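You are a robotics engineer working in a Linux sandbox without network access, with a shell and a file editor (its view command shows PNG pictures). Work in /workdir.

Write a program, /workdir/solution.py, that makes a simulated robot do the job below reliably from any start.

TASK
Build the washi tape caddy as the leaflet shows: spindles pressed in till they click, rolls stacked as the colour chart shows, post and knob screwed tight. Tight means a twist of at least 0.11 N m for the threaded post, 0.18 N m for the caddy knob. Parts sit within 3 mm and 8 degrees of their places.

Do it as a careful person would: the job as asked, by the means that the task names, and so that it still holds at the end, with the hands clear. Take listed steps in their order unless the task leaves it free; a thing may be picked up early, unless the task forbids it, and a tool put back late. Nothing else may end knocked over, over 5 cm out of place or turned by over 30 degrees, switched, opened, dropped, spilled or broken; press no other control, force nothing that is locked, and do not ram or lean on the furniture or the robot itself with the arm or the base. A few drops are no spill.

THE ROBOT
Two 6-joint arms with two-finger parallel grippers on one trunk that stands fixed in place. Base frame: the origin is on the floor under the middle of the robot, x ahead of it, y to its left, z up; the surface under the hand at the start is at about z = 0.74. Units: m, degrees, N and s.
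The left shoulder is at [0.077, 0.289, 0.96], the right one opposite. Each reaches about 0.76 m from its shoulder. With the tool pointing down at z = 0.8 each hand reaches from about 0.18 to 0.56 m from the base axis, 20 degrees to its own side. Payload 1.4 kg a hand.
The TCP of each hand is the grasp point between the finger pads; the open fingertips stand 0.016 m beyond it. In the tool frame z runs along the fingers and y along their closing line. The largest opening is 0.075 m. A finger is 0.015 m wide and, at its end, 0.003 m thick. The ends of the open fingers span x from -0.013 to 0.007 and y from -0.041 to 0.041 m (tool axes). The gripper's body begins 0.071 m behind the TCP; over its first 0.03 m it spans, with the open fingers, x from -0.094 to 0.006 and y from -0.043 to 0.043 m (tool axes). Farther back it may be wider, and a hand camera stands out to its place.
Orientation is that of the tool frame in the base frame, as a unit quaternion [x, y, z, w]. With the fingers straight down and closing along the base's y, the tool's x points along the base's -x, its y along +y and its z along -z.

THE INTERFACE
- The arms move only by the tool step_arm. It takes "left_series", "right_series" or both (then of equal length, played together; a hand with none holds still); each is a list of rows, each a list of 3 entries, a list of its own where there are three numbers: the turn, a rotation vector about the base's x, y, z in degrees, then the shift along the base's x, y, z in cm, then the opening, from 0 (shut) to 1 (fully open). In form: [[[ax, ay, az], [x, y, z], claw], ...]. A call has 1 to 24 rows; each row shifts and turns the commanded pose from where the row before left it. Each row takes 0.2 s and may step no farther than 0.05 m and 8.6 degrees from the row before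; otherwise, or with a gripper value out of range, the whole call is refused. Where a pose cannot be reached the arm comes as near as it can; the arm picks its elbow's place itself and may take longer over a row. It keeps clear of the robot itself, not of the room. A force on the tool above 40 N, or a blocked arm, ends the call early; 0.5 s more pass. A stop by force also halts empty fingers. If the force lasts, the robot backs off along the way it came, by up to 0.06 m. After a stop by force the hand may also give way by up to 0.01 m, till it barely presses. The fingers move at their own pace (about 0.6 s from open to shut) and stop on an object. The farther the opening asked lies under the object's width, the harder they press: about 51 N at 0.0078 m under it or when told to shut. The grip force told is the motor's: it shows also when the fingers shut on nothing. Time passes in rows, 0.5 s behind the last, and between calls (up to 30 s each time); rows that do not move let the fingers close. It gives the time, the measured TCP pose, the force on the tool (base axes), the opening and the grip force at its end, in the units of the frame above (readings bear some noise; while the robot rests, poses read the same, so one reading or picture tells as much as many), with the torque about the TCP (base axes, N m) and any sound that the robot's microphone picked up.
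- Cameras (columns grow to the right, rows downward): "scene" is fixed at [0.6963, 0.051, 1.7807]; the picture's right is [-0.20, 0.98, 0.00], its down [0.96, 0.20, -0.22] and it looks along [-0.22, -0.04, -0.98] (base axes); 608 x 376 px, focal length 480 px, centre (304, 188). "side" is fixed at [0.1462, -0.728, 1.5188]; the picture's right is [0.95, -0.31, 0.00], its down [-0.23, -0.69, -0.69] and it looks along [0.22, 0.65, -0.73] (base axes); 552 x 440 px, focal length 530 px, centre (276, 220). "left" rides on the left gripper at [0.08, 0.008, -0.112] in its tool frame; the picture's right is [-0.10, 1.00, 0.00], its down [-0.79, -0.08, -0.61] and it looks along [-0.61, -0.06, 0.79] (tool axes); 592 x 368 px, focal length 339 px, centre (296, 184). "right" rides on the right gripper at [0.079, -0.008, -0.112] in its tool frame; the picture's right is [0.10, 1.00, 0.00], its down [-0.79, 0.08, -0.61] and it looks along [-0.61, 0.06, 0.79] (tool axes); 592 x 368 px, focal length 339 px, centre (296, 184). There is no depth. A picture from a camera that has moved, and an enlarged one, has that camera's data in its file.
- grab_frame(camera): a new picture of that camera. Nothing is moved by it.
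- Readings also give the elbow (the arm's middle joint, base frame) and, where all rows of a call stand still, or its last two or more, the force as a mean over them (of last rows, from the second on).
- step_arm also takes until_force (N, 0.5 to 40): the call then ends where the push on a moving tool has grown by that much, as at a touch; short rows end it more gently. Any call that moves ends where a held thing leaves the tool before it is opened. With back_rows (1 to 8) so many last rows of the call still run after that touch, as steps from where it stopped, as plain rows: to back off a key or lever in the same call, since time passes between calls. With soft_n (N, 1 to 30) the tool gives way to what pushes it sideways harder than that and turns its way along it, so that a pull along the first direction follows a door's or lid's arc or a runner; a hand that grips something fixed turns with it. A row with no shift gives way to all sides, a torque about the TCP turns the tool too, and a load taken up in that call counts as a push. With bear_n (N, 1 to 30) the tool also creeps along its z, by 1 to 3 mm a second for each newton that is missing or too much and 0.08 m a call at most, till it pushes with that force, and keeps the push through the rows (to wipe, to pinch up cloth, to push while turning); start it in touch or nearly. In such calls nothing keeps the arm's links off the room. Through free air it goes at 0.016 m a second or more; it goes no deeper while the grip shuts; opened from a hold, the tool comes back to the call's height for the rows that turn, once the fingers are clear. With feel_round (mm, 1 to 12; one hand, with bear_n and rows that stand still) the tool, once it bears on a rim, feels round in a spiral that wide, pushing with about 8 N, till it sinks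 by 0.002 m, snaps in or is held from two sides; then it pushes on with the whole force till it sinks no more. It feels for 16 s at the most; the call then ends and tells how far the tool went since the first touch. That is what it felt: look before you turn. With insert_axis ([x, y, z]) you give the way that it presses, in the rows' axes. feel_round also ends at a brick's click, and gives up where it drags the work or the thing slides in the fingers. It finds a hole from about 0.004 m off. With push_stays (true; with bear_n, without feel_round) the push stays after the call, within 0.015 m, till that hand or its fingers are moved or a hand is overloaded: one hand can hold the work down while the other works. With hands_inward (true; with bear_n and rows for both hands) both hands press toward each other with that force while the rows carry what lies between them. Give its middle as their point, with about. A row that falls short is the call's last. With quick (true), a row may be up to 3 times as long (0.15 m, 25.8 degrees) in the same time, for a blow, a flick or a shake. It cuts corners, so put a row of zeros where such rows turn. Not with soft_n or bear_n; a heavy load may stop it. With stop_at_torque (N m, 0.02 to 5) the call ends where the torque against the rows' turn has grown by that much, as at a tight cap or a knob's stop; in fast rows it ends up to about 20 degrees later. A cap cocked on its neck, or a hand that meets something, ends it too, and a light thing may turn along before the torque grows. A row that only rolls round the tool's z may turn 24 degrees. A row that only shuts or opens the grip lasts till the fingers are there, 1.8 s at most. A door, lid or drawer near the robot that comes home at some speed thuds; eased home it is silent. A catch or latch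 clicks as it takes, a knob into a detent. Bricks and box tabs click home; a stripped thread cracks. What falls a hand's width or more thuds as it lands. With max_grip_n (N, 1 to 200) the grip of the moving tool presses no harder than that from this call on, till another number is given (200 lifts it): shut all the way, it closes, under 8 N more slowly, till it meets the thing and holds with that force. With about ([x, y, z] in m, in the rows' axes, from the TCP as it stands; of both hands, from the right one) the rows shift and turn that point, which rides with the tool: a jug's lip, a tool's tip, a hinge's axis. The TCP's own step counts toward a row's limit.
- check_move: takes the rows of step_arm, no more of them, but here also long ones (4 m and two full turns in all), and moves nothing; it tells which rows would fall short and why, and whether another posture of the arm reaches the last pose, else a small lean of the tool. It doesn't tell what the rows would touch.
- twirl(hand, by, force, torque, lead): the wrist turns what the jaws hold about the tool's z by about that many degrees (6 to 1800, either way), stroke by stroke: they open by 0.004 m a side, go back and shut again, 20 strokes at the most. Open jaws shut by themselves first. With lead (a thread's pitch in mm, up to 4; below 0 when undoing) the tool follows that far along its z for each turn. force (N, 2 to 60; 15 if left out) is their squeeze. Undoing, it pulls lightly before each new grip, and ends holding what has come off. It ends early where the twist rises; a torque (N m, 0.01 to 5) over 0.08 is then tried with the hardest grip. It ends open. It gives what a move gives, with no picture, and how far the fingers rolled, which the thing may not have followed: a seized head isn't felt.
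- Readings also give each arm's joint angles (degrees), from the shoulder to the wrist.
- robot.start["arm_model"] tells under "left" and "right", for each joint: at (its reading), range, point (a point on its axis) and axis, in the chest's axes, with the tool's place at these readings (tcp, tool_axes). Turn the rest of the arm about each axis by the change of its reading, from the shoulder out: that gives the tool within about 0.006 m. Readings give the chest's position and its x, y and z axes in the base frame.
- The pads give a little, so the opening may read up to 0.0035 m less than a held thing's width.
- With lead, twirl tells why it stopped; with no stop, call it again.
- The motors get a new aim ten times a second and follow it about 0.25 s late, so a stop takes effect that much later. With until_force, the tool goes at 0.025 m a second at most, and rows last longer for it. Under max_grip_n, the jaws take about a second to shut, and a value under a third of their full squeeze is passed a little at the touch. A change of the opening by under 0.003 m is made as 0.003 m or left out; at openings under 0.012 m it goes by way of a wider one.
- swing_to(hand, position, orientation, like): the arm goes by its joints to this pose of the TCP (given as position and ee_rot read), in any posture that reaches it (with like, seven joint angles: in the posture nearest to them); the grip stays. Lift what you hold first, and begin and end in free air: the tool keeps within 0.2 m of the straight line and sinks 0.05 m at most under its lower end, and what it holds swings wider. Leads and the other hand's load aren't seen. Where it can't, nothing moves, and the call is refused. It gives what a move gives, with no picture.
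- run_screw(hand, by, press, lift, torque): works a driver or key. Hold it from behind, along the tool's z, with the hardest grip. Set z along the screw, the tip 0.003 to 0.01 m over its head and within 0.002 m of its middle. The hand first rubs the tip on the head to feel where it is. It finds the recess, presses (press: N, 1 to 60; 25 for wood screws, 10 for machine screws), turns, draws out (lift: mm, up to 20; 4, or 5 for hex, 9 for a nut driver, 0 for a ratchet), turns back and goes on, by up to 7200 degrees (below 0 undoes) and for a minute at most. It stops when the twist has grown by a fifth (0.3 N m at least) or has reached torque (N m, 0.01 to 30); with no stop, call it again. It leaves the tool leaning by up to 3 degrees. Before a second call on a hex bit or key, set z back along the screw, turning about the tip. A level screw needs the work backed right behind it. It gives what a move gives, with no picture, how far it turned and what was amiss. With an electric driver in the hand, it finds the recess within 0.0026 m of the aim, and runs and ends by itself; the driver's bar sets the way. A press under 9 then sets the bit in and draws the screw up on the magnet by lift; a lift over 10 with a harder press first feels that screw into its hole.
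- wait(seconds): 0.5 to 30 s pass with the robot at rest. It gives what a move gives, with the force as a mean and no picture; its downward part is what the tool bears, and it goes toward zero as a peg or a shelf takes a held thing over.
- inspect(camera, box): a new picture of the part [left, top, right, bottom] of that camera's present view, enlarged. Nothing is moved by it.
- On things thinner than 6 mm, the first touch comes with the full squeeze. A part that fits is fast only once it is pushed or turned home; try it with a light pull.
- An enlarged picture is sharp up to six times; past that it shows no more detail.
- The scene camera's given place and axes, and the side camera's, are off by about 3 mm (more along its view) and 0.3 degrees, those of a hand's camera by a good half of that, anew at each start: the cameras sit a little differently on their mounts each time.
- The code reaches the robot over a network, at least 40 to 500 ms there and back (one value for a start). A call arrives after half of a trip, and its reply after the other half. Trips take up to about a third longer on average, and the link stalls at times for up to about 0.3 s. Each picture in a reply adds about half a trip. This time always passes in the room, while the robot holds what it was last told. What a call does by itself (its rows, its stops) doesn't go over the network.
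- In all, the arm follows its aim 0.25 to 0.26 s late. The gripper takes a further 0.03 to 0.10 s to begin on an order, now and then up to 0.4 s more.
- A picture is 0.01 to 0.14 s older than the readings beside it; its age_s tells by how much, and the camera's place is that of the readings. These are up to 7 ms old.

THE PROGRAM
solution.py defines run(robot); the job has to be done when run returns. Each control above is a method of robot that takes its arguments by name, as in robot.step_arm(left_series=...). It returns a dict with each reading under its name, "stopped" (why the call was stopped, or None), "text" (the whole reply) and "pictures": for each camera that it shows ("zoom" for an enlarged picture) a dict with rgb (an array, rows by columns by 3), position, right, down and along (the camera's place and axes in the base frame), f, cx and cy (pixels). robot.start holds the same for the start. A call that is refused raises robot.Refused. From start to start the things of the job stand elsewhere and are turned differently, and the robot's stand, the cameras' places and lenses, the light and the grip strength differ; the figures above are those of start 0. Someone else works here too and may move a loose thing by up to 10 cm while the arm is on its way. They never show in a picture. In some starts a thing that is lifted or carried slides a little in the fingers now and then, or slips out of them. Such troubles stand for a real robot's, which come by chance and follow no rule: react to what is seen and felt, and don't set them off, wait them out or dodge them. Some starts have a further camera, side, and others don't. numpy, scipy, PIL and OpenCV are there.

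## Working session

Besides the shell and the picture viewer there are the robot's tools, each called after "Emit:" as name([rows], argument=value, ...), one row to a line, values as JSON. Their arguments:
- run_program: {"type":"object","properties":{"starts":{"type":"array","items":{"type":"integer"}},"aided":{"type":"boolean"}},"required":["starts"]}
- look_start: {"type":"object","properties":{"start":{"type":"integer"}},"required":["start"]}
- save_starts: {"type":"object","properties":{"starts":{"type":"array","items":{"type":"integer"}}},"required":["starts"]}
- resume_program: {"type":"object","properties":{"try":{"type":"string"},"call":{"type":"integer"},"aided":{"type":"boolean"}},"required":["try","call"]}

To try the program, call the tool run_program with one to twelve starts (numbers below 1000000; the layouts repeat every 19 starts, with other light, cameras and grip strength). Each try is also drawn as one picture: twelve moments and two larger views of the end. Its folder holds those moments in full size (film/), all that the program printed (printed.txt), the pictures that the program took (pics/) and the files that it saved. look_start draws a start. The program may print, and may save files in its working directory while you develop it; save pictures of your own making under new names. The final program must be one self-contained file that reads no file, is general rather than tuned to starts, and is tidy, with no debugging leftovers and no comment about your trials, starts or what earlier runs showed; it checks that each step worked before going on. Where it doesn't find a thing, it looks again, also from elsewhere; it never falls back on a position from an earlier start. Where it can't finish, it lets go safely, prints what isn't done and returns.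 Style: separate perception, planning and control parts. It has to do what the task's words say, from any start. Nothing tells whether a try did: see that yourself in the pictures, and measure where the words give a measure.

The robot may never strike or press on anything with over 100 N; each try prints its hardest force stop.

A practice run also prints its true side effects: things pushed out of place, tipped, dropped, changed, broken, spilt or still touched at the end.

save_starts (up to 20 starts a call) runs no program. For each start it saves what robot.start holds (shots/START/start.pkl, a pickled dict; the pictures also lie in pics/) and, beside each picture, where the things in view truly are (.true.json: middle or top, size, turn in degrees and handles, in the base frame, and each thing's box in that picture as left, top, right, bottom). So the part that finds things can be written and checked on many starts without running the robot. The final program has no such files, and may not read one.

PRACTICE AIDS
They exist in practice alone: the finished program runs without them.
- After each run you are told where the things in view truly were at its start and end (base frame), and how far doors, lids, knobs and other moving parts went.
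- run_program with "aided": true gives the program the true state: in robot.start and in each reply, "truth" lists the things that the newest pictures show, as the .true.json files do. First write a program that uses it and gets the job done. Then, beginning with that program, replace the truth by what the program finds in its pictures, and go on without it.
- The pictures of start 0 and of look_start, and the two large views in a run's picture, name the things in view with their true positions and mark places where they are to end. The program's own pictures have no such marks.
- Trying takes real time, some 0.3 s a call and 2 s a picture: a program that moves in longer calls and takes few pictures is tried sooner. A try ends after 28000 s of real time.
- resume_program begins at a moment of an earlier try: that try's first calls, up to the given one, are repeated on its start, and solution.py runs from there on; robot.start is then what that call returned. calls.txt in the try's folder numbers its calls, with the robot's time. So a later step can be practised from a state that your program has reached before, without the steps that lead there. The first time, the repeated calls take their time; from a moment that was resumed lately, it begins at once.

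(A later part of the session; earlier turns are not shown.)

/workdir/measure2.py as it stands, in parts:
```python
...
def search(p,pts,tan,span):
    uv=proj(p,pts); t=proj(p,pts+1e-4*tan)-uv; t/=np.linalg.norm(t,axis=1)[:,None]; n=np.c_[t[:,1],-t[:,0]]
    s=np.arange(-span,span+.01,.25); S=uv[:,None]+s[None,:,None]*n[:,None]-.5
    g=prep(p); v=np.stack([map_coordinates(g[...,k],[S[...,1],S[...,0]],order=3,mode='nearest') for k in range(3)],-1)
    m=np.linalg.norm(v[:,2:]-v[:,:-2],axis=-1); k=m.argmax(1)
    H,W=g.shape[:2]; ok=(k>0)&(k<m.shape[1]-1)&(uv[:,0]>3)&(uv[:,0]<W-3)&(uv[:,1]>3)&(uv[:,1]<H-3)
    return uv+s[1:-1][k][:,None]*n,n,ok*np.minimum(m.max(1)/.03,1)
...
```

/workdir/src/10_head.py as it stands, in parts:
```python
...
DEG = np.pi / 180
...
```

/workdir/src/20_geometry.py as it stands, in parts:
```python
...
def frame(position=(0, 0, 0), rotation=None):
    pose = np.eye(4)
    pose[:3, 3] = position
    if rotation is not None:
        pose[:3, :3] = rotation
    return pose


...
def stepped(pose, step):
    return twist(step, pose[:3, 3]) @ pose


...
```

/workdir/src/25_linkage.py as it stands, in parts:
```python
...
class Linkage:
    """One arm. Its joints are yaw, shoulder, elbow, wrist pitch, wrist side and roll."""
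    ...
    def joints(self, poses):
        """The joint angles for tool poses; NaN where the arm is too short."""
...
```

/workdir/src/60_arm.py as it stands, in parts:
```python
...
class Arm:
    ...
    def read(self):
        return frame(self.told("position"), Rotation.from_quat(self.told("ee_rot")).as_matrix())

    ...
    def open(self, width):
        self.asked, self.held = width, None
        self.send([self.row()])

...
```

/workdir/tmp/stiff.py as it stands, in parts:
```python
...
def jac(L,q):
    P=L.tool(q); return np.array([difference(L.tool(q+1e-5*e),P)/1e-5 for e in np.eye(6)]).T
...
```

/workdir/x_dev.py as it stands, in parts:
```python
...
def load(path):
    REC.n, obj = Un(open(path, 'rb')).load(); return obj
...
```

```bash
cd /workdir && ls runs/012_start5 && cut -c1-210 runs/012_start5/notes.txt | head -150; cat tmp/stiff.py | head -40
```

```text
calls.txt
ck_0.pkl
ck_1.pkl
ck_2.pkl
film
film.png
notes.txt
pics
printed.txt
record.pkl
solution.py
[8] parts 22 {'back': ['black', 'brown', 'grey', 'white'], 'left': ['red', 'orange', 'yellow', 'pink'], 'right': ['purple', 'blue', 'teal', 'green']}
   [17] None ["left hand out of reach, approached as far as the arm can: row 14 (row 14: the arm would meet the robot's body; short by 0.005 m and 6.0 degrees)"]
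   [18] None ["left hand out of reach, approached as far as the arm can: row 1 (row 1: the arm would meet the robot's body; short by 0.003 m and 6.0 degrees)"]
   [20] None ["left hand out of reach, approached as far as the arm can: row 1 (row 1: the arm would meet the robot's body; short by 0.009 m and 5.0 degrees)"]
[25] calibration 7 [ 0.67  0.49 -0.18 -2.27 -2.01  0.41]
   [36] None ["right hand out of reach, approached as far as the arm can: row 14 (row 14: the arm would meet the robot's body; short by 0.003 m and 3.0 degrees)"]
[42] calibration 7 [ 0.2   0.82  0.04  2.34 -0.22 -1.63]
[42] CKPT 0 cpu 32.66
[42] STEP post 114.2
[47] pick post right 0.337 sup=0.82/184 d=[-0.3   0.08  0.    1.56  1.43 -1.11] sd=[0.16 0.21 0.5  0.3  0.2  0.36]
[49] shut 0.0187 50.3 [-0.36  0.12  0.25  0.63  1.17 -0.57]
[51] assembly sup=0.98/236 d=[ 0.    0.   -0.04  0.07 -0.04  0.01] sd=[0.02 0.02 0.11 0.06 0.05 0.05]
[51] place 0.08532 lean 25
[53]   own sup=0.92/132 d=[-0.06 -0.08 -0.03  0.43  0.94  1.02] sd=[0.13 0.12 0.15 0.1  0.12 0.12]
[54]   side sup=0.77/234 d=[-0.03  0.59  0.44 -2.42 -3.7   1.72] sd=[0.07 0.07 0.2  0.15 0.38 0.2 ]
[54]   grip sup=0.57/142 d=[ 0.17  0.14  0.   -1.   -0.93  1.33] sd=[0.21 0.17 0.5  0.2  0.27 0.19]
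[54]   grip sup=0.70/98 d=[-0.52  0.47  0.    0.18  0.19  0.65] sd=[0.25 0.15 0.2  0.07 0.13 0.08]
[54] align [ 0.22 -1.02  0.31  2.99  3.48 -9.1 ]
[56]   own sup=0.93/130 d=[ 0.02 -0.11  0.14 -1.13  0.9  -0.06] sd=[0.13 0.13 0.16 0.1  0.12 0.11]
[57]   side sup=0.75/234 d=[ 0.   -0.02 -0.24 -0.76 -0.29  0.06] sd=[0.07 0.07 0.19 0.15 0.37 0.19]
[57]   grip sup=0.62/142 d=[ 0.53 -0.55 -0.   -0.27 -0.18 -0.59] sd=[0.2  0.17 0.5  0.19 0.26 0.19]
[57]   grip sup=0.68/98 d=[-0.49  0.39  0.    0.09  0.09  0.56] sd=[0.25 0.15 0.2  0.07 0.13 0.08]
[57] align [-0.04 -0.11 -0.18 -0.75  0.23 -0.78]
[58] lower 3.672 [0.68 0.06] [1.4, 2.6, 7.6]
[59]   side sup=0.79/221 d=[ 0.   -0.02 -0.41  0.37  0.58  0.  ] sd=[0.06 0.06 0.18 0.14 0.35 0.18]
[59]   seated sup=0.58/96 d=[-0.05 -0.03 -0.    0.18 -0.05  0.52] sd=[0.28 0.21 0.3  0.13 0.28 0.15] [ 0.2  -0.08  4.2 ]
[59] stroke 140 64
[63] turned 0 -135.7 0.0185 [-5.9, -10.0, -0.2] [0.04, 0.05, 0.08]
[65] turned 1 -136.2 0.0187 [-6.3, -10.1, -0.4] [0.06, -0.12, 0.09]
[67] turned 2 -135.7 0.0187 [-6.8, -10.3, 2.3] [0.16, 0.27, 0.09]
[69] turned 3 -136.2 0.0185 [1.9, 1.5, 2.3] [0.15, -0.04, 0.07]
[71] turned 4 -136.2 0.0187 [-7.3, -9.3, 3.0] [0.27, -0.01, 0.06]
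[73] turned 5 -135.6 0.0187 [-6.0, -8.2, 0.3] [-0.03, 0.0, 0.06]
[75] turned 6 -136 0.0187 [-4.6, -7.3, 2.2] [0.05, 0.07, 0.1]
[77] turned 7 -136.2 0.0187 [1.3, 3.7, 0.7] [-0.01, 0.07, 0.06]
[79] turned 8 -136.1 0.0187 [-7.0, -9.2, 1.1] [0.18, -0.08, 0.04]
[81] turned 9 -135.5 0.0187 [-6.8, -8.0, 0.2] [0.1, 0.13, 0.19]
   [83] stopped in row 6 (right hand): the torque grew by the amount asked; the commanded pose is now the measured one ['stopped in row 6 (right hand): the torque grew by the amount asked; the commanded pose is
[83] turned 10 -18.97 0.0187 [-7.9, -5.9, -0.1] [0.05, -0.04, -0.04]
[84]   side sup=0.80/222 d=[-0.04 -0.05 -5.8   2.06 -2.02  0.15] sd=[0.06 0.06 0.17 0.14 0.35 0.18]
[84]   seated sup=0.41/116 d=[ 0.11 -0.1   0.   -0.29 -0.18 -0.93] sd=[0.23 0.16 0.3  0.14 0.26 0.16] [-0.21 -0.11  3.26]
   [86] stopped in row 5 (right hand): the torque grew by the amount asked; the commanded pose is now the measured one ['stopped in row 5 (right hand): the torque grew by the amount asked; the commanded pose is
[86] turned 11 -3.563 0.0185 [-7.5, -6.5, -0.3] [0.04, -0.04, -0.09]
[87]   side sup=0.77/221 d=[ 0.05  0.04 -1.77  0.27 -0.43 -0.12] sd=[0.06 0.06 0.19 0.18 0.35 0.18]
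[87]   seated sup=0.59/142 d=[ 0.   -0.11  0.    0.16 -0.02 -3.06] sd=[0.2  0.17 0.3  0.15 0.25 0.12] [ 0.24 -0.02  0.2 ]
   [89] stopped in row 5 (right hand): the torque grew by the amount asked; the commanded pose is now the measured one ['stopped in row 5 (right hand): the torque grew by the amount asked; the commanded pose is
[89] turned 12 -5.245 0.0187 [-8.4, -7.3, 0.1] [0.05, -0.07, -0.01]
[90]   side sup=0.79/221 d=[-0.04  0.   -0.13 -0.18 -0.28  0.11] sd=[0.06 0.06 0.19 0.19 0.33 0.18]
[90]   seated sup=0.59/143 d=[ 0.04  0.01 -0.    0.14  0.02  0.05] sd=[0.19 0.16 0.3  0.15 0.25 0.12] [0.13 0.05 0.25]
[92] CKPT 1 cpu 36
[92] STEP back spindle 267.2
[95] pick spindle left 0.1765 sup=0.76/158 d=[ 0.02 -0.37 -0.    0.32  2.19  0.99] sd=[0.09 0.24 0.5  0.32 0.04 0.44]
[98] shut 0.0218 50.7 [ 0.05  0.02  0.05 -0.08 -0.25 -0.32]
[100] assembly sup=0.83/411 d=[-0.    0.   -7.78  1.3  -3.45  0.  ] sd=[0.02 0.02 0.15 0.07 0.06 0.05]
[100] place 0.02968 lean 15
[102]   own sup=0.74/193 d=[-0.01 -0.01 -0.03  1.09  0.66  0.93] sd=[0.06 0.06 0.19 0.2  0.12 0.25]
[103]   side sup=0.69/414 d=[-0.14 -0.05 -0.18  1.21  0.07  0.98] sd=[0.08 0.07 0.21 0.1  0.44 0.2 ]
[103]   grip sup=0.72/99 d=[ 0.14  0.51 -0.01  0.51 -0.47 -0.29] sd=[0.14 0.3  0.5  0.42 0.18 0.33]
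[103]   grip sup=0.80/76 d=[-0.07 -0.71  0.   -0.56  0.19  0.65] sd=[0.19 0.17 0.2  0.11 0.1  0.09]
[103] align [ 0.15  0.29 -0.02  0.29  0.35 -9.64]
[105]   own sup=0.75/205 d=[ 0.04 -0.02 -0.07 -0.16  0.22 -0.23] sd=[0.05 0.07 0.25 0.18 0.11 0.2 ]
[106]   side sup=0.68/404 d=[-0.01 -0.09  0.27 -0.06 -0.25  0.19] sd=[0.08 0.07 0.19 0.09 0.42 0.19]
[106]   grip sup=0.71/89 d=[ 0.19  0.62 -0.    0.52 -0.2  -0.74] sd=[0.17 0.34 0.5  0.45 0.19 0.35]
[106]   grip sup=0.87/87 d=[-0.03 -0.64  0.   -0.55  0.18  0.39] sd=[0.19 0.16 0.2  0.09 0.1  0.08]
[106] align [ 0.04  0.4  -0.09 -0.28  0.6   0.47]
[107] lower 0.1025 [-0.41 -0.62] [-0.6, -1.0, 1.7]
[108] press 4 [ 0.09 -0.3   0.11 -0.21 -0.58  0.38] [-3.3, 1.8, 5.5] [0.04, 0.08, -0.04]
[109] press 8 [ 0.09 -0.17  0.24  0.09  0.36 -0.73] [-6.0, 2.0, 8.1] [0.03, 0.0, 0.03]
[110] press 12 [ 0.21 -0.19  0.14 -0.11  0.06 -1.66] [0.6, -0.1, 15.9] [0.01, 0.08, -0.01]
   [111] None ['heard: snap']
[111] press 16 [ 0.23 -0.08  0.14 -0.31  0.29 -2.98] [-4.8, 2.1, 17.7] [-0.03, 0.01, 0.04]
[112] press 20 [ 0.21 -0.19  0.14 -0.71  0.17 -3.96] [-0.7, 1.1, 23.7] [-0.02, 0.08, 0.02]
[113] press 24 [ 0.23 -0.08  0.14 -0.71  0.61 -5.27] [-4.8, 2.4, 27.3] [-0.1, -0.1, -0.01]
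[114] press 28 [ 0.41  0.36  0.15 -2.81  1.48 -8.97] [-3.1, 2.1, 28.9] [-0.08, -0.09, 0.01]
[115] press 32 [  0.66   0.55   0.19  -3.59   2.52 -11.24] [-3.0, 1.7, 31.3] [-0.1, -0.12, 0.05]
[116] eased [ 0.2  -0.32  0.12  1.32  0.06 -0.03] [-6.6, 3.3, -1.2]
[119]   side sup=0.69/365 d=[-0.03 -0.01 -0.13  0.25 -0.36 -0.15] sd=[0.07 0.07 0.2  0.09 0.41 0.19]
[119]   seated sup=0.81/84 d=[ 0.01 -0.06  0.    0.27 -0.06 -0.2 ] sd=[0.19 0.11 0.3  0.06 0.19 0.11] [ 0.31 -0.05 -0.2 ]
[119] CKPT 2 cpu 39.45
[119] STEP left spindle 304.1
[121] pick spindle left 3.067 sup=0.90/150 d=[ 0.15  0.01  0.23 -9.98  2.88  2.05] sd=[0.21 0.5  0.08 0.04 0.36 0.3 ]
[124] pick spindle left 1.426 sup=0.93/181 d=[-0.15 -0.01  0.1  -1.44 -2.11  1.82] sd=[0.37 0.5  0.1  0.04 0.05 0.25]
[127] shut 0.0218 50.1 [ 0.34  0.13 -0.07  0.47 -0.32 -0.84]
[129] assembly sup=0.81/517 d=[-0.    0.    0.04  0.27 -0.02  0.  ] sd=[0.02 0.02 0.11 0.08 0.06 0.05]
[129] place 0.01576 lean 64.99
[131]   own sup=0.62/283 d=[ 0.06 -0.01 -0.15  0.21  0.04  2.42] sd=[0.06 0.08 0.27 0.25 0.06 0.06]
[132]   side sup=0.75/462 d=[-0.07  0.19 -0.2  -0.15 -0.08 -0.17] sd=[0.09 0.07 0.24 0.1  0.42 0.19]
[132]   grip sup=0.78/137 d=[-0.01  0.95  0.01  1.36 -0.02 -0.59] sd=[0.11 0.39 0.5  0.16 0.05 0.05]
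[132]   grip sup=0.76/108 d=[ 0.09 -0.42 -0.   -1.62 -0.35  0.04] sd=[0.2  0.15 0.2  0.08 0.11 0.08]
[132] align [-0.41 -0.54 -0.07  1.92 -0.27 -4.29]
[134]   own sup=0.67/273 d=[-0.02 -0.03 -0.06  0.05  0.42  0.09] sd=[0.06 0.08 0.28 0.24 0.06 0.05]
[135]   side sup=0.73/453 d=[ 0.05 -0.01 -0.03  0.08  0.18 -0.09] sd=[0.09 0.07 0.23 0.1  0.43 0.2 ]
[135]   grip sup=0.80/137 d=[-0.    0.07  0.    1.62  0.32 -0.09] sd=[0.11 0.4  0.5  0.15 0.05 0.05]
[135]   grip sup=0.71/108 d=[ 0.12 -0.03  0.   -1.25 -0.27  0.09] sd=[0.2  0.15 0.2  0.08 0.11 0.09]
[135] align [-0.03  0.05 -0.    0.34  0.88  0.17]
[137]   own sup=0.66/271 d=[-0.02 -0.02  0.02  0.77  1.06  0.21] sd=[0.06 0.08 0.28 0.24 0.06 0.05]
[138]   side sup=0.71/453 d=[-0.   -0.01 -0.01 -0.04 -0.1  -0.02] sd=[0.09 0.07 0.24 0.1  0.43 0.2 ]
[138]   grip sup=0.79/137 d=[-0.15  0.16  0.    1.2   0.27 -0.06] sd=[0.11 0.41 0.5  0.15 0.05 0.06]
[138]   grip sup=0.72/107 d=[ 0.14 -0.01  0.   -1.43 -0.31  0.34] sd=[0.2  0.15 0.2  0.08 0.11 0.09]
[138] align [-0.07 -0.12 -0.14  0.11  0.8  -0.04]
[139] lower 1.25 [-1.37 -0.42] [0.1, -0.8, 1.8]
[140] press 4 [ 0.37 -0.    0.34 -0.22  0.13  0.07] [-8.5, 2.9, 10.2] [-0.08, 0.41, -0.04]
[141] press 8 [ 0.77 -0.69  0.7   1.03  0.57 -0.36] [-9.1, 2.6, 11.1] [-0.05, 0.38, -0.08]
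[142] press 12 [ 0.52 -1.71  1.27  4.06  0.86 -0.95] [-7.6, 1.0, 12.2] [0.02, 0.24, -0.06]
[143] press 16 [ 0.58 -2.45  1.53  6.56  1.76 -1.55] [-7.8, 0.1, 13.4] [0.04, 0.21, -0.05]
   [144] None ['heard: snap']
[144] press 20 [ 0.77 -3.16  2.02  7.92  2.26 -2.15] [-12.6, 0.4, 16.4] [-0.02, 0.15, -0.12]
[145] press 24 [ 0.98 -4.13  2.5   9.17  2.7  -2.67] [-15.7, 1.1, 20.2] [0.03, 0.13, -0.12]
[146] press 28 [ 1.04 -4.87  2.76 11.16  3.1  -3.07] [-21.3, 1.2, 23.4] [0.13, 0.14, -0.19]
[147] press 32 [ 1.01 -5.88  3.21 15.17  3.21 -3.07] [-16.3, -1.7, 21.5] [0.44, 0.05, 0.12]
[148] press 36 [ 0.99 -6.7   3.42 17.12  3.03 -3.41] [-18.5, -1.3, 25.3] [0.4, 0.07, 0.0]
[149] press 40 [ 1.   -7.54  3.77 19.27  2.83 -4.07] [-20.0, -0.6, 26.8] [0.41, 0.03, -0.03]
   [150] stopped in row 3 (left hand): the force on the tool passed its limit at 41 N (the readings are from after the stop); the commanded pose is now the measured one ['stops so far: 1, the hardest at 41 N', 
[150] MISHAP the left arm was stopped: stopped in row 3 (left hand): the force on the tool passed its limit at 41 N (the readings are from after the stop); the commanded pose is now the measured one
   [151] None ['stops so far: 1, the hardest at 41 N']
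[151] STEP left spindle 352.1
[152] assembly sup=0.27/488 d=[-0.    0.   -4.25  0.75  5.98  0.  ] sd=[0.02 0.02 0.3  0.16 0.1  0.05]
[152] place 0.01516 lean 65.66
   [153] None ['stops so far: 1, the hardest at 41 N']
[154]   own sup=0.09/276 d=[-0.41  0.07  0.01  0.42 -1.1   3.41] sd=[0.27 0.35 0.4  0.98 0.3  0.3 ]
[155]   side sup=0.13/467 d=[ 0.05  0.03  0.39 -3.96  1.21  2.06] sd=[0.21 0.19 0.67 0.24 1.03 0.42]
[155]   grip sup=0.46/153 d=[-2.14 11.25 -0.1   0.55  0.09  0.64] sd=[0.16 0.44 0.49 0.34 0.07 0.07]
[155]   grip sup=0.16/118 d=[ 0.9  -4.16  0.02 -1.2  -0.27 -1.05] sd=[0.22 0.22 0.2  0.12 0.11 0.22]
[155] align [  2.04 -11.16   0.15   8.12   0.9   -9.19]
   [156] None ['stops so far: 1, the hardest at 41 N']
[157]   own sup=0.28/306 d=[ 0.14  0.05 -0.    2.91 -1.31  3.41] sd=[0.18 0.29 0.4  0.74 0.18 0.12]
[158]   side sup=0.65/436 d=[ 0.68  0.93 -0.02 -1.58 -1.86  8.85] sd=[0.12 0.09 0.27 0.1  0.45 0.19]
[158]   grip sup=0.51/155 d=[-0.13  1.15 -0.01 -0.4  -0.06 -0.12] sd=[0.12 0.37 0.5  0.3  0.06 0.12]
[158]   grip sup=0.23/131 d=[ 0.09 -0.48  0.   -0.52 -0.12 -1.19] sd=[0.22 0.4  0.2  0.24 0.12 0.25]
[158] align [-0.16 -1.49  0.32  0.29  0.41  1.48]
   [159] None ['stops so far: 1, the hardest at 41 N']
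[160]   own sup=0.53/212 d=[ 0.46 -0.08  0.6   2.41 -1.67  5.84] sd=[0.14 0.31 0.11 0.64 0.14 0.14]
[161]   side sup=0.63/436 d=[ 0.2  -0.75  0.64  0.05 -0.46  2.34] sd=[0.12 0.08 0.27 0.11 0.43 0.19]
[161]   grip sup=0.51/152 d=[ 0.01  0.02 -0.   -0.03  0.01 -0.02] sd=[0.12 0.36 0.5  0.28 0.06 0.12]
[161]   grip sup=0.35/119 d=[ 0.06 -0.28  0.    2.26  0.47 -2.06] sd=[0.21 0.21 0.2  0.11 0.11 0.21]
[161] align [ 0.06 -0.42  1.01  2.13 -1.11  5.26]
   [162] None ['stops so far: 1, the hardest at 41 N']
[163]   own sup=0.49/168 d=[-0.06  0.02 -0.    2.99  0.66  3.85] sd=[0.13 0.31 0.4  0.57 0.13 0.13]
[164]   side sup=0.66/424 d=[ 0.05 -0.49  1.13  2.89  0.8   3.54] sd=[0.12 0.08 0.25 0.11 0.43 0.19]
[164]   grip sup=0.56/135 d=[-0.1   0.2  -0.   -0.1  -0.05 -0.04] sd=[0.12 0.35 0.5  0.28 0.07 0.12]
[164]   grip sup=0.33/122 d=[ 0.05 -0.25  0.    3.41  0.72 -2.09] sd=[0.22 0.23 0.2  0.12 0.11 0.27]
[164] align [ 0.27 -0.06 -0.17  3.22 -0.6   5.53]
   [165] None ['stops so far: 1, the hardest at 41 N']
[166]   own sup=0.51/168 d=[-0.03 -0.02 -0.    1.56 -0.93  3.82] sd=[0.13 0.3  0.4  0.59 0.13 0.13]
[167]   side sup=0.62/423 d=[ 0.   -0.08 -0.34  0.81 -1.79  3.96] sd=[0.12 0.08 0.26 0.11 0.43 0.19]
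[167]   grip sup=0.57/134 d=[-0.04  0.07 -0.    0.06  0.02  0.01] sd=[0.12 0.34 0.5  0.28 0.07 0.13]
[167]   grip sup=0.33/123 d=[ 0.05 -0.2   0.    3.24  0.7  -1.67] sd=[0.22 0.2  0.2  0.11 0.11 0.34]
[167] align [ 0.28 -0.14 -0.17  3.16 -0.6   5.49]
   [168] None ['stops so far: 1, the hardest at 41 N']
[169]   own sup=0.51/166 d=[-0.01  0.09 -0.    2.39 -0.86  4.34] sd=[0.13 0.28 0.4  0.5  0.12 0.12]
import sys; sys.path.insert(0,'/workdir')
from replay import *
from scipy.spatial.transform import Rotation as Ro
G=program(); globals().update({k:G[k] for k in ('frame','stepped','difference','Linkage','DEG','MM')})
np.set_printoptions(precision=3,suppress=True,linewidth=200)
def jac(L,q):
    P=L.tool(q); return np.array([difference(L.tool(q+1e-5*e),P)/1e-5 for e in np.eye(6)]).T
def data(folder):
    log=pickle.load(open(folder+'/record.pkl','rb')); st=log[0][2]; out=[]
    rd=lambda r,h: frame(r[h+'_position'],Ro.from_quat(r[h+'_ee_rot']).as_matrix())
    cmd={h:rd(st,h) for h in ('left','right')}
    Ls={h:Linkage(np.array(st['chest position'])+[*st['arm_model'][h]['point'][0][:2],0]) for h in cmd}
    for n,(name,a,r) in enumerate(log):
        if name!='step_arm': continue
        for h in cmd:
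            rows=a.get(h+'_series')
            if rows is None: continue
            before=cmd[h]
            for t,d,c in rows: cmd[h]=stepped(cmd[h],np.r_[np.radians(t),np.array(d)/100])
            if r['stopped']: cmd[h]=rd(r,h)
            L=Ls[h]; q=L.joints(rd(r,h)); qc=L.joints(cmd[h]); J=jac(L,q)
            w=np.r_[r[h+'_torque'],r[h+'_wrist_force']]
            out.append(dict(n=n,h=h,q=q,qc=qc,tau=J.T@w,w=w,stopped=r['stopped'],dq=qc-L.joints(before),J=J,width=r[h+'_grip_width'],miss=difference(cmd[h],rd(r,h))))
    return out
if __name__=='__main__':
    for s in (3,5,2,0):
        D=data(f'/workdir/runs/012_start{s}')
        for h in ('left','right'):
            d=[x for x in D if x['h']==h and not x['stopped']]
            E=np.array([x['qc']-x['q'] for x in d]); T=np.array([x['tau'] for x in d])
            res=[]
            for j in range(6):
                A=np.c_[T[:,j],np.ones(len(T))]; c=np.linalg.lstsq(A,E[:,j],rcond=None)[0]
                res.append((1/c[0],c[1]/DEG,np.std(A@c-E[:,j])/DEG,np.std(E[:,j])/DEG))
            print(s,h,len(d)); print(np.array(res).T)
```

View /workdir/start0/pics/000_scene.png

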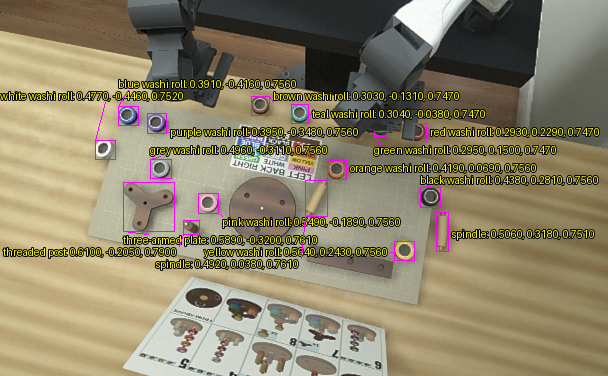

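```bash
cd /workdir && python3 tmp/stiff.py 2>&1 | head -60; cat runs/012_start5/printed.txt | head -20; python3 - <<'E'
import pickle
log=pickle.load(open('/workdir/runs/012_start5/record.pkl','rb'))
print(log[83][2]['text']); print(log[111][2].keys())
E
```

```text
3 left 168
[[ -655.314  -313.726 -4269.556   -54.067   -17.283   -52.259]
 [    0.01      0.757    -1.394     1.022    -0.076     0.19 ]
 [    0.215     0.411     0.788     1.474     1.029     0.416]
 [    0.228     0.65      0.788     1.683     2.622     0.452]]
3 right 57
[[  7842.017   -417.332 -14214.597   -838.424    -55.619   -130.625]
 [     0.084      0.374     -0.58       0.552      0.102      0.048]
 [     0.156      0.524      0.792      0.702      0.3        0.322]
 [     0.156      0.556      0.793      0.709      0.353      0.342]]
5 left 69
[[-30.183     nan     nan     nan -29.806   7.157]
 [-16.448     nan     nan     nan  19.36   49.564]
 [ 21.556     nan     nan     nan  23.734 107.965]
 [ 21.637     nan     nan     nan  23.753 107.976]]
5 right 47
[[-9.747    nan    nan    nan  2.501 -1.966]
 [-1.153    nan    nan    nan  2.947 50.28 ]
 [ 9.597    nan    nan    nan  8.343 57.007]
 [10.213    nan    nan    nan  9.077 57.603]]
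2 left 23
[[-3902.638  -234.581   265.26   -374.081  -247.576   -54.024]
 [    0.061     0.111     0.022    -0.127    -0.033     0.134]
 [    0.07      0.198     0.426     0.342     0.242     0.188]
 [    0.07      0.262     0.497     0.368     0.243     0.256]]
2 right 132
[[-731.765 -354.06  -685.143  -88.565 -424.039 -356.134]
 [  -0.006    0.172    0.036    0.626    0.189   -0.282]
 [   0.164    0.44     0.804    1.864    0.818    0.389]
 [   0.185    0.579    0.818    2.023    0.822    0.391]]
0 left 49
[[-720.357 -662.307 -286.631  -22.166  -13.85   -12.857]
 [   0.04    -0.324    0.202   -0.389   -0.624   -0.462]
 [   0.162    0.787    0.707    2.617    1.549    0.826]
 [   0.175    0.963    1.036    4.56     2.902    1.643]]
0 right 83
[[1059.136      nan      nan      nan -126.214 -427.353]
 [  -0.021      nan      nan      nan    0.355   -2.294]
 [   0.165      nan      nan      nan    0.336    1.537]
 [   0.172      nan      nan      nan    0.348    1.538]]
done 2 ['[150] MISHAP the left arm was stopped: stopped in row 3 (left hand): the force on the tool passed its limit at 41 N (the readings are from after the stop); the commanded pose is now the measured one', '[176] MISHAP the left arm was stopped: stopped in row 3 (left hand): the force on the tool passed its limit at 44 N (the readings are from after the stop); the commanded pose is now the measured one', '[178] MISHAP the spindle sits badly in the hand', '[180] MISHAP the spindle sits badly in the hand', '[182] MISHAP the spindle sits badly in the hand']
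calls 183 cpu 46
time: 254.6
left_position: [0.2983, 0.4162, 0.9579]
left_ee_rot: [0.532, 0.78, -0.21, 0.252]
left_wrist_force: [0.4, 1.5, 0.1]
left_torque: [0.06, 0.05, 0.01]
left_grip_width: 0.0751
left_grasp_force: 0.0
left_joint angles: [-39.4, 9.1, 0.0, 102.5, 85.9, 55.4, -113.5]
left_elbow: [0.1079, 0.3389, 1.2211]
right_position: [0.4365, 0.0845, 0.8297]
right_ee_rot: [0.71, -0.661, -0.166, -0.175]
right_wrist_force: [-7.9, -5.9, -0.1]
right_torque: [0.05, -0.04, -0.04]
right_grip_width: 0.0187
right_grasp_force: 49.5
right_joint angles: [42.7, 54.9, 0.0, 59.1, 46.4, 69.7, -47.9]
right_elbow: [0.233, -0.14, 1.112]
right joints allow a turn about the tool's z of: [170.0, -70.0]
chest position: [-0.0, 0.0001, 0.9601]
chest axes: [[1.0, 0.0, 0.0], [0.0, 1.0, 0.0], [0.0, 0.0, 1.0]]
stopped in row 6 (right hand): the torque grew by the amount asked; the commanded pose is now the measured one
dict_keys(['stopped', 'text', 'time', 'left_position', 'left_ee_rot', 'left_wrist_force', 'left_torque', 'left_grip_width', 'left_grasp_force', 'left_joint angles', 'left_elbow', 'right_position', 'right_ee_rot', 'right_wrist_force', 'right_torque', 'right_grip_width', 'right_grasp_force', 'right_joint angles', 'right_elbow', "left joints allow a turn about the tool's z of", 'chest position', 'chest axes', 'heard', 'truth', 'pictures'])
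```

```bash
cd /workdir && cat > tmp/stiff2.py <<'E'
import sys; sys.path.insert(0,'/workdir'); sys.path.insert(0,'/workdir/tmp')
from stiff import *
import re
np.set_printoptions(precision=2,suppress=True,linewidth=220)
for s in (5,0,3,7,8):
    N=open(f'/workdir/runs/012_start{s}/notes.txt').read()
    ns=[int(m) for m in re.findall(r'^\[(\d+)\] (?:press|lower|eased)',N,re.M)]
    if not re.findall(r'^\[(\d+)\] (?:press)',N,re.M): continue
    log=pickle.load(open(f'/workdir/runs/012_start{s}/record.pkl','rb')); st=log[0][2]
    rd=lambda r,h: frame(r[h+'_position'],Ro.from_quat(r[h+'_ee_rot']).as_matrix())
    Ls={h:Linkage(np.array(st['chest position'])+[*st['arm_model'][h]['point'][0][:2],0]) for h in ('left','right')}
    print('start',s); last=None
    for n in ns:
        name,a,r=log[n]; h='left' if 'left_series' in a else 'right'; L=Ls[h]
        line=[l for l in N.split('\n') if l.startswith(f'[{n}] ') and re.search('press|lower|eased',l)][0]
        q=L.joints(rd(r,h)); w=np.r_[r[h+'_torque'],r[h+'_wrist_force']]; tau=jac(L,q).T@w
        if 'lower' in line: cmd=rd(r,h); tau0=tau; print(' ',h,'q',q/DEG); continue
        for t,d,c in a[h+'_series']: cmd=stepped(cmd,np.r_[np.radians(t),np.array(d)/100])
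        print('  ',n,'e',(L.joints(cmd)-q)/DEG,'tau',tau-tau0,'F',w[3:])
E
python3 tmp/stiff2.py 2>&1 | head -70
```

```text
start 5
  right q [45.55 49.52 69.45 32.38  2.54 -2.33]
  left q [-28.58  51.28  66.78  49.01   4.12 -10.5 ]
   108 e [-0.03 -0.03  0.6  -0.68  0.04 -0.02] tau [ 0.54 -1.2   0.19  0.89  0.25  0.14] F [-3.3  1.8  5.5]
   109 e [-0.17  0.08  1.1  -1.39  0.1  -0.02] tau [ 0.09 -2.12  0.22  1.39  0.12  0.05] F [-6.   2.   8.1]
   110 e [-0.07  0.26  1.49 -2.01 -0.01 -0.05] tau [ 0.64 -6.64 -3.79 -0.29  0.3   0.09] F [ 0.6 -0.1 15.9]
   111 e [-0.1   0.41  1.86 -2.63  0.03 -0.07] tau [ 0.41 -6.71 -2.53  1.03  0.21  0.06] F [-4.8  2.1 17.7]
   112 e [-0.05  0.87  1.7  -2.84 -0.02 -0.02] tau [  0.89 -10.    -5.25   0.03   0.38   0.09] F [-0.7  1.1 23.7]
   113 e [-0.11  1.02  2.08 -3.46  0.03 -0.07] tau [  0.49 -11.23  -5.03   0.84   0.27   0.12] F [-4.8  2.4 27.3]
   114 e [-0.1   1.06  2.12 -4.02  0.07 -0.05] tau [  0.76 -12.12  -5.84   0.5    0.38   0.12] F [-3.1  2.1 28.9]
   115 e [-0.1   1.16  2.37 -4.66 -0.07 -0.05] tau [  0.66 -13.27  -6.51   0.42   0.35   0.06] F [-3.   1.7 31.3]
   116 e [-0.13 -0.52  0.94 -0.56 -0.04 -0.13] tau [0.42 2.18 2.77 1.61 0.21 0.15] F [-6.6  3.3 -1.2]
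  left q [-42.44  27.29 138.1  -35.1   49.1  -30.93]
   140 e [ 0.01 -0.11  0.12  0.21 -0.39 -0.15] tau [-0.26 -1.58  1.53  0.52  0.69  0.25] F [-8.5  2.9 10.2]
   141 e [ 0.27  0.14  0.22  0.35 -1.34 -0.48] tau [-0.52 -1.88  1.42  0.42  0.73  0.29] F [-9.1  2.6 11.1]
   142 e [ 0.26  0.15  0.21  1.33 -2.09 -0.56] tau [-0.8  -2.68  0.29 -0.15  0.72  0.22] F [-7.6  1.  12.2]
   143 e [ 0.17  0.31  0.16  2.13 -2.56 -1.09] tau [-1.15 -3.21 -0.16 -0.41  0.71  0.2 ] F [-7.8  0.1 13.4]
   144 e [ 0.35  0.52  0.22  2.39 -3.46 -1.25] tau [-1.97 -3.85  0.48 -0.35  0.88  0.23] F [-12.6   0.4  16.4]
   145 e [ 0.64  0.57  0.12  3.28 -4.55 -1.6 ] tau [-2.27 -4.82  0.69 -0.48  1.31  0.34] F [-15.7   1.1  20.2]
   146 e [ 0.66  0.76  0.08  4.01 -5.1  -2.08] tau [-3.3  -5.31  1.61 -0.29  1.52  0.53] F [-21.3   1.2  23.4]
   147 e [ 0.58  0.66  0.35  5.07 -5.76 -2.67] tau [-3.17 -5.37  0.1  -0.75  1.42  0.5 ] F [-16.3  -1.7  21.5]
   148 e [ 0.66  0.78  0.29  6.04 -6.3  -3.19] tau [-3.54 -6.54 -0.04 -1.08  1.63  0.56] F [-18.5  -1.3  25.3]
   149 e [ 0.77  0.75  0.39  6.94 -6.98 -3.63] tau [-3.59 -6.9   0.22 -1.16  1.85  0.62] F [-20.   -0.6  26.8]
  left q [-45.53  35.62 140.78 -62.84  58.11 -18.97]
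   173 e [ 0.04 -0.11 -0.11  0.31  0.09 -0.25] tau [ 0.04  0.13  0.11  0.05 -0.02 -0.  ] F [-1.8  0.7 -0.1]
   174 e [ 0.01  0.29 -0.17  0.5   0.35 -0.87] tau [-0.63 -1.82 -0.34 -0.09 -0.25  0.16] F [-3.8  0.1  8. ]
   175 e [ 0.35  0.73 -0.11  1.02  0.56 -2.84] tau [-1.69 -5.04  0.74  0.07 -0.1   0.53] F [-12.9   2.6  24. ]
start 3
  right q [26.06 42.71 80.82 24.42  1.86 -4.05]
  left q [-27.59  59.98  65.88   0.92 -34.34  21.02]
  left q [-27.33  60.54  64.59   2.2  -35.12  21.65]
  left q [-26.89  61.51  62.91   3.24 -36.78  22.26]
  left q [-26.93  61.66  62.51   3.71 -37.15  22.49]
  left q [-27.    61.92  61.44   5.49 -37.39  23.6 ]
   207 e [-0.21 -0.22  0.5   0.49  0.93  0.11] tau [-0.39 -1.55 -0.54 -0.06 -0.36 -0.06] F [-6.4  2.9  5.4]
   208 e [-0.25  0.24  0.04  1.04  1.35  0.29] tau [ 0.77 -1.68 -0.79 -0.2  -0.12  0.01] F [-4.6  4.   5.5]
   209 e [-0.23  0.19  0.51  1.13  1.7   0.3 ] tau [ 1.28 -3.7  -2.54 -1.05  0.06  0.07] F [-1.8  2.9  8.2]
   210 e [-0.23  0.43  0.35  1.7   1.96  0.51] tau [ 0.53 -3.78 -2.15 -0.74 -0.29 -0.06] F [-4.4  3.3  8.9]
   211 e [-0.25  0.57  0.35  2.21  2.42  0.61] tau [ 0.94 -4.46 -2.3  -0.73 -0.37 -0.04] F [-5.5  4.9 10.3]
   212 e [-0.28  0.63  0.57  2.53  3.05  0.7 ] tau [ 0.71 -5.26 -3.19 -1.22 -0.4  -0.07] F [-3.7  3.2 11.1]
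   213 e [-0.23  0.53  0.81  3.41  3.56  0.99] tau [-0.3  -5.17 -2.72 -0.96 -0.81 -0.17] F [-6.7  3.4 11.4]
   214 e [-0.23  0.89  0.26  4.56  3.87  1.03] tau [ 0.07 -6.3  -4.22 -1.83 -0.52 -0.03] F [-2.3  1.1 12.2]
   215 e [-0.09  0.76  0.5   5.49  3.97  1.02] tau [-0.38 -6.28 -4.27 -1.91 -0.58 -0.05] F [-2.4  0.3 12. ]
   216 e [-0.06  0.92  0.36  6.32  4.32  1.14] tau [-0.74 -6.79 -4.64 -2.09 -0.62 -0.02] F [-2.4 -0.4 12.7]
   217 e [-0.03  0.96  0.55  6.64  4.84  1.13] tau [-0.7  -7.66 -5.23 -2.35 -0.63 -0.04] F [-2.1 -0.6 14. ]
   218 e [0.09 0.78 0.88 7.24 5.22 1.13] tau [-1.72 -8.1  -5.2  -2.32 -0.99 -0.07] F [-4.5 -0.8 15. ]
   219 e [0.1  0.8  1.19 7.28 5.54 1.17] tau [-1.33 -7.76 -4.97 -2.21 -0.96 -0.12] F [-4.2 -0.2 14.5]
   220 e [0.08 1.01 0.93 8.05 5.96 1.24] tau [-2.76 -8.26 -5.29 -2.35 -1.24 -0.15] F [-5.1 -2.2 15.3]
   221 e [0.22 1.27 0.49 9.03 5.96 1.33] tau [-2.47 -8.59 -5.91 -2.73 -0.99 -0.07] F [-2.7 -3.4 15.2]
   222 e [-0.21 -0.57  0.17  1.35  1.09 -0.37] tau [ 0.08  0.84 -0.67 -0.86  0.37  0.31] F [ 1.4 -1.4 -0.7]
  left q [ -19.39   66.93   56.28   45.29  -44.85 -110.71]
  left q [ -18.05   73.16   46.3    53.2   -50.04 -105.75]
  left q [-50.22  70.34  46.07  54.54  43.02 100.54]
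  left q [-50.21  69.47  47.46  53.72  42.25  99.93]
   303 e [ 0.12 -0.02  0.54 -0.71 -0.63  0.09] tau [-1.67 -1.19 -1.42 -0.84 -0.11  0.31] F [-2.7  0.8  5.5]
   304 e [ 0.13  0.2   0.34 -0.29 -1.42 -0.05] tau [-2.03 -2.01 -1.77 -0.82  0.01  0.31] F [-3.6  0.7  7.2]
   305 e [ 0.19  0.06  0.94 -0.68 -2.19 -0.02] tau [-2.24 -2.48 -1.53 -0.36  0.18  0.15] F [-6.7  2.4  8.9]
   306 e [ 0.23  0.27  0.78 -0.58 -2.84  0.  ] tau [-2.21 -3.5  -2.71 -1.06  0.38  0.37] F [-3.  -0.1  9.8]
   307 e [ 0.23  0.1   1.39 -0.89 -3.87 -0.04] tau [-2.94 -4.39 -2.91 -0.86  0.57  0.28] F [-5.6  0.1 11.9]
   308 e [ 0.2   0.18  1.26 -0.6  -4.94  0.01] tau [-2.23 -4.93 -3.34 -1.05  0.98  0.31] F [-3.8  0.2 12.7]
   309 e [ 0.17  0.34  1.09 -0.15 -5.87 -0.21] tau [-2.6  -5.8  -3.4  -0.75  1.06  0.24] F [-6.5  1.5 15. ]
   310 e [ 0.17  0.34  1.26 -0.04 -7.03 -0.16] tau [-2.67 -4.86 -3.65 -1.41  1.08  0.44] F [-2.4 -1.7 11.9]
   311 e [ 0.08  0.42  1.36  0.02 -7.66 -0.21] tau [-2.35 -7.04 -4.01 -0.83  1.58  0.2 ] F [-6.6  2.  17.4]
   312 e [-0.01  0.89  0.74  0.71 -8.43 -0.12] tau [-1.21 -6.77 -4.09 -1.04  1.5   0.25] F [-3.6  2.3 16.5]
   313 e [-0.11  1.1   0.49  1.31 -9.25 -0.31] tau [-1.55 -7.86 -4.94 -1.41  1.65  0.34] F [-2.5  1.  18. ]
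   314 e [ -0.18   0.94   0.83   1.43 -10.25  -0.11] tau [-2.36 -7.88 -5.18 -1.67  1.83  0.39] F [-2.4 -0.8 17.5]
   315 e [ -0.19   0.77   1.3    1.45 -10.85  -0.12] tau [-0.37 -9.   -5.34 -1.36  2.55  0.28] F [-2.2  3.2 20.4]
   316 e [ -0.46   0.64   1.75   1.45 -11.35  -0.26] tau [ 1.48 -6.58 -4.25 -1.36  2.01  0.27] F [ 1.3  4.6 15.5]
   317 e [ -0.54   0.66   1.71   1.88 -12.22  -0.11] tau [ 2.33 -6.97 -4.61 -1.55  2.19  0.31] F [ 3.4  5.  15.9]
   318 e [-0.18 -0.73  0.35  0.28  0.03 -0.25] tau [-0.78  2.83  0.3  -1.04 -0.93  0.35] F [ 0.6  0.4 -2.9]
```

```bash
cd /workdir && cat > tmp/lag.py <<'E'
import sys; sys.path.insert(0,'/workdir'); sys.path.insert(0,'/workdir/tmp')
from stiff import *
import matplotlib; 
E
cat > tmp/lag.py <<'E'
import sys; sys.path.insert(0,'/workdir'); sys.path.insert(0,'/workdir/tmp')
from stiff import *
np.set_printoptions(precision=2,suppress=True,linewidth=220)
rows=[]
for s in (0,2,3,4,6,7,8):
    log=pickle.load(open(f'/workdir/runs/012_start{s}/record.pkl','rb')); st=log[0][2]
    rd=lambda r,h: frame(r[h+'_position'],Ro.from_quat(r[h+'_ee_rot']).as_matrix())
    Ls={h:Linkage(np.array(st['chest position'])+[*st['arm_model'][h]['point'][0][:2],0]) for h in ('left','right')}
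    cmd={h:rd(st,h) for h in Ls}; ok={h:True for h in Ls}
    N=open(f'/workdir/runs/012_start{s}/notes.txt').read()
    import re
    end=int(re.findall(r'^\[(\d+)\] lower',N,re.M)[0])
    for n,(name,a,r) in enumerate(log[:end]):
        if name!='step_arm': continue
        for h in cmd:
            R=a.get(h+'_series')
            if R is None: continue
            if r['stopped'] or 'out of reach' in r['text']: ok[h]=False
            qs=[Ls[h].joints(cmd[h])]
            for t,d,c in R: cmd[h]=stepped(cmd[h],np.r_[np.radians(t),np.array(d)/100]); qs.append(Ls[h].joints(cmd[h]))
            qs=np.array(qs); q=Ls[h].joints(rd(r,h))
            if ok[h] and len(R)<24 and len(R)>2: rows.append((s,h,n,(qs[-1]-q)/DEG,(qs[-1]-qs[max(0,len(qs)-5)])/DEG,q/DEG))
for s in (0,2,3):
  for h in ('left','right'):
    print(s,h)
    for r in rows:
        if r[0]==s and r[1]==h: print('  ',r[2],r[3],'last',r[4].round(1))
for j in range(6):
    out=[]
    A=[];b=[]
    keys=sorted({r[:2] for r in rows})
    for r in rows:
        A.append([np.tanh(r[4][j]/.5)]+[float(r[:2]==k) for k in keys]); b.append(r[3][j])
    A=np.array(A);b=np.array(b);c=np.linalg.lstsq(A,b,rcond=None)[0]
    c0=np.linalg.lstsq(A[:,1:],b,rcond=None)[0]
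    print(j,'fric',c[0].round(2),'res',np.std(A@c-b).round(2),'without',np.std(A[:,1:]@c0-b).round(2),'mean',c[1:].mean().round(2))
E
python3 tmp/lag.py 2>&1 | tail -90
```

```text
0 left
   1 [-0.16 -0.01 -0.36  0.47 -0.24 -0.22] last [20.4 -4.8  3.9  1.  -0.   5.1]
   12 [-0.01 -0.49  1.24 -1.   -0.1   0.18] last [-13.5   3.3  -1.7  -2.6   0.   -0.4]
   14 [ 0.23 -0.24  0.49 -0.16  0.16 -0.16] last [-12.4   7.8 -14.3   6.4   9.3 -21.4]
   16 [-0.07  0.62 -1.18  2.1  -0.29 -0.16] last [ 9.9  1.9 -0.9  0.5 -8.  -2.8]
   18 [ 0.17 -0.71  0.41  0.25 -0.05 -0.27] last [  5.6 -21.4  31.1 -12.2   0.1  -5.7]
   21 [-0.21 -0.05 -0.02  0.32  0.22 -0.27] last [ 0.7 -1.3  0.1  1.5  0.  15.6]
   23 [-0.11  0.36 -0.33 -0.12  0.39  0.11] last [-11.2   2.    0.   -2.1   8.5   1.8]
   25 [-0.1   0.49 -0.45  0.36 -0.16 -0.24] last [  3.4  22.8 -35.3  10.3  -0.3   4.2]
   28 [ 0.42  0.35 -0.11 -0.1  -0.3   0.1 ] last [ 8.3 -3.6  3.5  0.6 -1.7 -6.3]
   46 [ 0.1  -0.01 -0.    0.2  -0.06  0.29] last [-7.1  2.6 -1.8 -1.2 -3.7  8. ]
0 right
   2 [-0.03  0.49 -0.81  0.73  0.06 -0.22] last [-18.2  -4.2   3.    1.1  -0.1  -2.5]
   29 [-0.2   0.86 -1.65  0.95  0.06 -0.37] last [12.8  3.7 -2.1 -2.7  0.2 -1.1]
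   31 [ 0.69 -0.35  0.08  0.02  0.11  0.32] last [-20.  -24.1  23.4  -4.3  10.2 -18.1]
   33 [-0.28  0.3  -0.26 -0.26 -0.03 -0.61] last [ 8.6  2.6 -0.7 -0.1 -6.  -5.7]
   35 [-0.06  0.55 -0.78  0.4  -0.34 -0.03] last [  2.9  24.  -34.   11.5  -0.2   3.3]
   38 [-0.03 -0.43  0.46 -0.31 -0.04 -0.07] last [ 0.6 -1.7  2.1 -0.1 -0.  15.5]
   40 [ 0.12 -0.29  0.36 -0.35  0.29 -0.06] last [-11.7   4.2  -5.4  -0.8  11.6   0.3]
   42 [-0.5  -0.44  0.01  0.51  0.14 -0.47] last [ -8.  -19.5  28.   -9.5  -0.1   1.9]
   44 [ 0.46  0.13 -0.44  0.33 -0.09  0.35] last [-15.1  -1.4  -4.4   7.5  -5.6 -20.3]
   50 [-0.07  0.19 -0.25  0.02  0.03  0.01] last [-0.1  3.3  2.7 -6.   0.1  0. ]
   52 [-0.07 -0.1  -0.73  0.57  0.16 -0.07] last [-0.  -3.8 -3.8  7.6  0.  -0. ]
   54 [-0.11  0.72 -1.18  0.1   0.3  -0.24] last [ 7.7  2.6  6.4 -6.2  1.6 -1.9]
2 left
   1 [ 0.09  0.2  -0.19  0.07 -0.08  0.03] last [10.  -2.7  2.6  0.1 -0.1 -5.4]
   11 [-0.08  0.19 -0.1  -0.2   0.15 -0.01] last [-11.8   3.8  -2.8  -2.   -0.   -0. ]
   13 [ 0.18 -0.09  0.04 -0.05 -0.28  0.4 ] last [ 10.8 -29.7  25.1  -3.9  -5.1   9.5]
   15 [ 0.06  0.11 -0.2   0.08  0.16  0.27] last [-4.6  6.3 -3.4 -0.4  4.6  9.5]
   17 [ 0.04 -0.56  1.29 -0.85  0.11  0.27] last [  2.   23.8 -45.5  20.4  -0.    2.3]
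   19 [ 0.11  0.1  -0.24  0.25 -0.11  0.23] last [ 10.5  -3.1   5.    0.8 -10.6  -0.5]
   21 [-0.08 -0.2   0.58 -0.24  0.4  -0.47] last [-10.    1.5  -3.6   0.1   6.8 -20.6]
   23 [ 0.09 -0.52  1.43 -1.07 -0.24 -0.07] last [ 8.7  1.7 -0.5 -0.5 -8.1 -4.4]
   43 [-0.02  0.18 -0.13  0.1   0.03  0.31] last [-5.1  2.8 -2.8 -0.5 -2.4  4.8]
2 right
   2 [-0.06  0.15 -0.19  0.04  0.16 -0.33] last [-20.9  -4.7   5.1  -0.4  -0.   -5.1]
   26 [-0.13  0.28 -0.34  0.22 -0.04 -0.11] last [12.8  3.7 -2.  -2.8  0.2 -1.1]
   28 [-0.18 -0.51  0.23  0.24 -0.01  0.08] last [ -2.4 -28.7  21.8  -2.8  -4.7  11.8]
   30 [ 0.02 -0.09  0.12 -0.3   0.05  0.44] last [-4.4  6.6 -3.8  0.1  4.2  9.5]
   32 [-0.02  0.68 -1.19  0.8  -0.21 -0.17] last [ 10.8  10.8 -17.9   6.4  -0.1   1.2]
   34 [ 0.04 -0.2   0.41 -0.26 -0.35 -0.08] last [ 9.1 -1.7  0.3  0.7 -8.4 -4.6]
   36 [-0.22  0.48 -0.34  0.34  0.25 -0.5 ] last [-22.5 -11.7  14.5  -2.5  11.2 -27.5]
   38 [-0.06 -0.33  0.84 -0.59 -0.29 -0.41] last [10.3  7.  -7.2  1.3 -5.8 -1.8]
   41 [-0.09 -0.07 -0.06  0.02  0.05 -0.03] last [-9.2 -4.   3.7  0.2  1.8  5.3]
   45 [ 0.05 -0.05 -0.02 -0.09 -0.02  0.07] last [ 3.5  6.5 -4.1 -4.2  0.4 -0.1]
   47 [-0.04  0.13 -0.3   0.23  0.03  0.32] last [ 0.1  3.9  0.4 -4.4 -0.   0.1]
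   50 [-0.03 -0.34  0.16 -0.48 -0.08  0.29] last [-0.1 -5.2 -0.9  6.   0.  -0. ]
   52 [-0.04 -0.09  0.01 -0.25 -0.32  0.12] last [ 8.1  2.1  8.5 -8.1 -7.1  4. ]
3 left
   1 [ 0.22  0.05 -0.03  0.05  0.08 -0.08] last [10.8 -2.8  1.4  1.4 -0.1 -4.5]
   15 [ 0.24  0.58 -1.07  0.38  0.25  0.29] last [-13.6   3.2  -2.5  -1.7   0.1  -0.5]
   17 [ 0.72  0.35 -0.02  0.18 -0.22  1.22] last [ 20.8 -13.2  13.3   2.2 -10.9  31.1]
   19 [ 0.27 -0.49  0.45  0.37  0.33  0.29] last [ -5.8  24.6 -22.5   3.1   0.3  10.1]
   21 [ 0.11 -1.13  1.52 -0.41  0.37  0.2 ] last [-11.7   3.1  -5.1  -1.   11.8   0.3]
   23 [ 0.55 -0.6  -0.19  0.3   0.21  0.52] last [ -2.3 -17.8  23.3  -4.2   0.3  -2.5]
   26 [-0.07  0.53 -0.68  0.26 -0.1  -0.13] last [  2.7   4.   -5.1   0.9  -3.6 -12.1]
   28 [ 0.08 -0.02 -0.23  0.23 -0.01 -0.15] last [  7.8 -19.2  28.2 -10.1   0.3  -2.1]
   30 [-0.31 -0.06  0.18 -0.13  0.43 -0.1 ] last [15.1 -1.6 -4.3  7.5  5.5 20.3]
   48 [-0.12  0.49 -0.78  0.01 -0.18 -0.13] last [-5.   2.  -1.5 -0.6 -2.4  5.2]
3 right
   2 [ 0.18 -0.06  0.07 -0.01  0.   -0.09] last [-19.3  -2.7   3.2  -0.5  -0.1  -3.9]
   31 [-0.09  0.52 -0.88  0.45 -0.04 -0.22] last [12.8  3.7 -2.1 -2.7  0.2 -1.1]
   33 [ 0.36 -0.6   0.26 -0.08 -0.01  0.29] last [-20.2 -24.2  23.3  -3.8  10.3 -18.2]
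   35 [-0.34 -0.01  0.1  -0.37 -0.07 -0.86] last [ 7.7  3.4 -1.4 -0.8 -6.  -6.9]
   37 [-0.15  0.72 -0.82  0.43 -0.21  0.24] last [  6.3  20.6 -30.1  13.1  -0.6   7.1]
   40 [ 0.05 -0.14  0.28 -0.36  0.03  0.36] last [ 0.7 -1.6  1.9  0.  -0.1 15.6]
   42 [-0.04 -0.31  0.89 -0.53  0.33  0.2 ] last [-11.6   4.2  -5.3  -0.9  11.7   0.4]
   44 [ 0.27  0.26 -0.32 -0.52  0.08  0.7 ] last [ -8.2 -19.3  28.   -9.5  -0.1   1.7]
   46 [-0.34 -1.11  0.7   0.12 -0.14 -0.67] last [-16.4  -1.7  -4.8   8.2  -6.1 -22. ]
   51 [ 0.19  0.14 -0.34  0.44  0.05  0.07] last [-0.2  3.2  2.5 -5.4  0.2 -0.1]
   56 [ 0.25  0.16 -0.94  0.66 -0.04  0.06] last [-0.  -3.3 -4.6  7.9  0.  -0. ]
   58 [ 0.26  1.17 -1.76  0.45 -0.1   0.08] last [ 8.   3.1  5.6 -5.7  1.2 -1.7]
0 fric 0.0 res 0.22 without 0.22 mean -0.01
1 fric 0.09 res 0.34 without 0.35 mean 0.03
2 fric -0.01 res 0.5 without 0.5 mean -0.03
3 fric 0.09 res 0.39 without 0.4 mean 0.05
4 fric 0.21 res 0.15 without 0.22 mean 0.01
5 fric 0.12 res 0.29 without 0.31 mean -0.0
```

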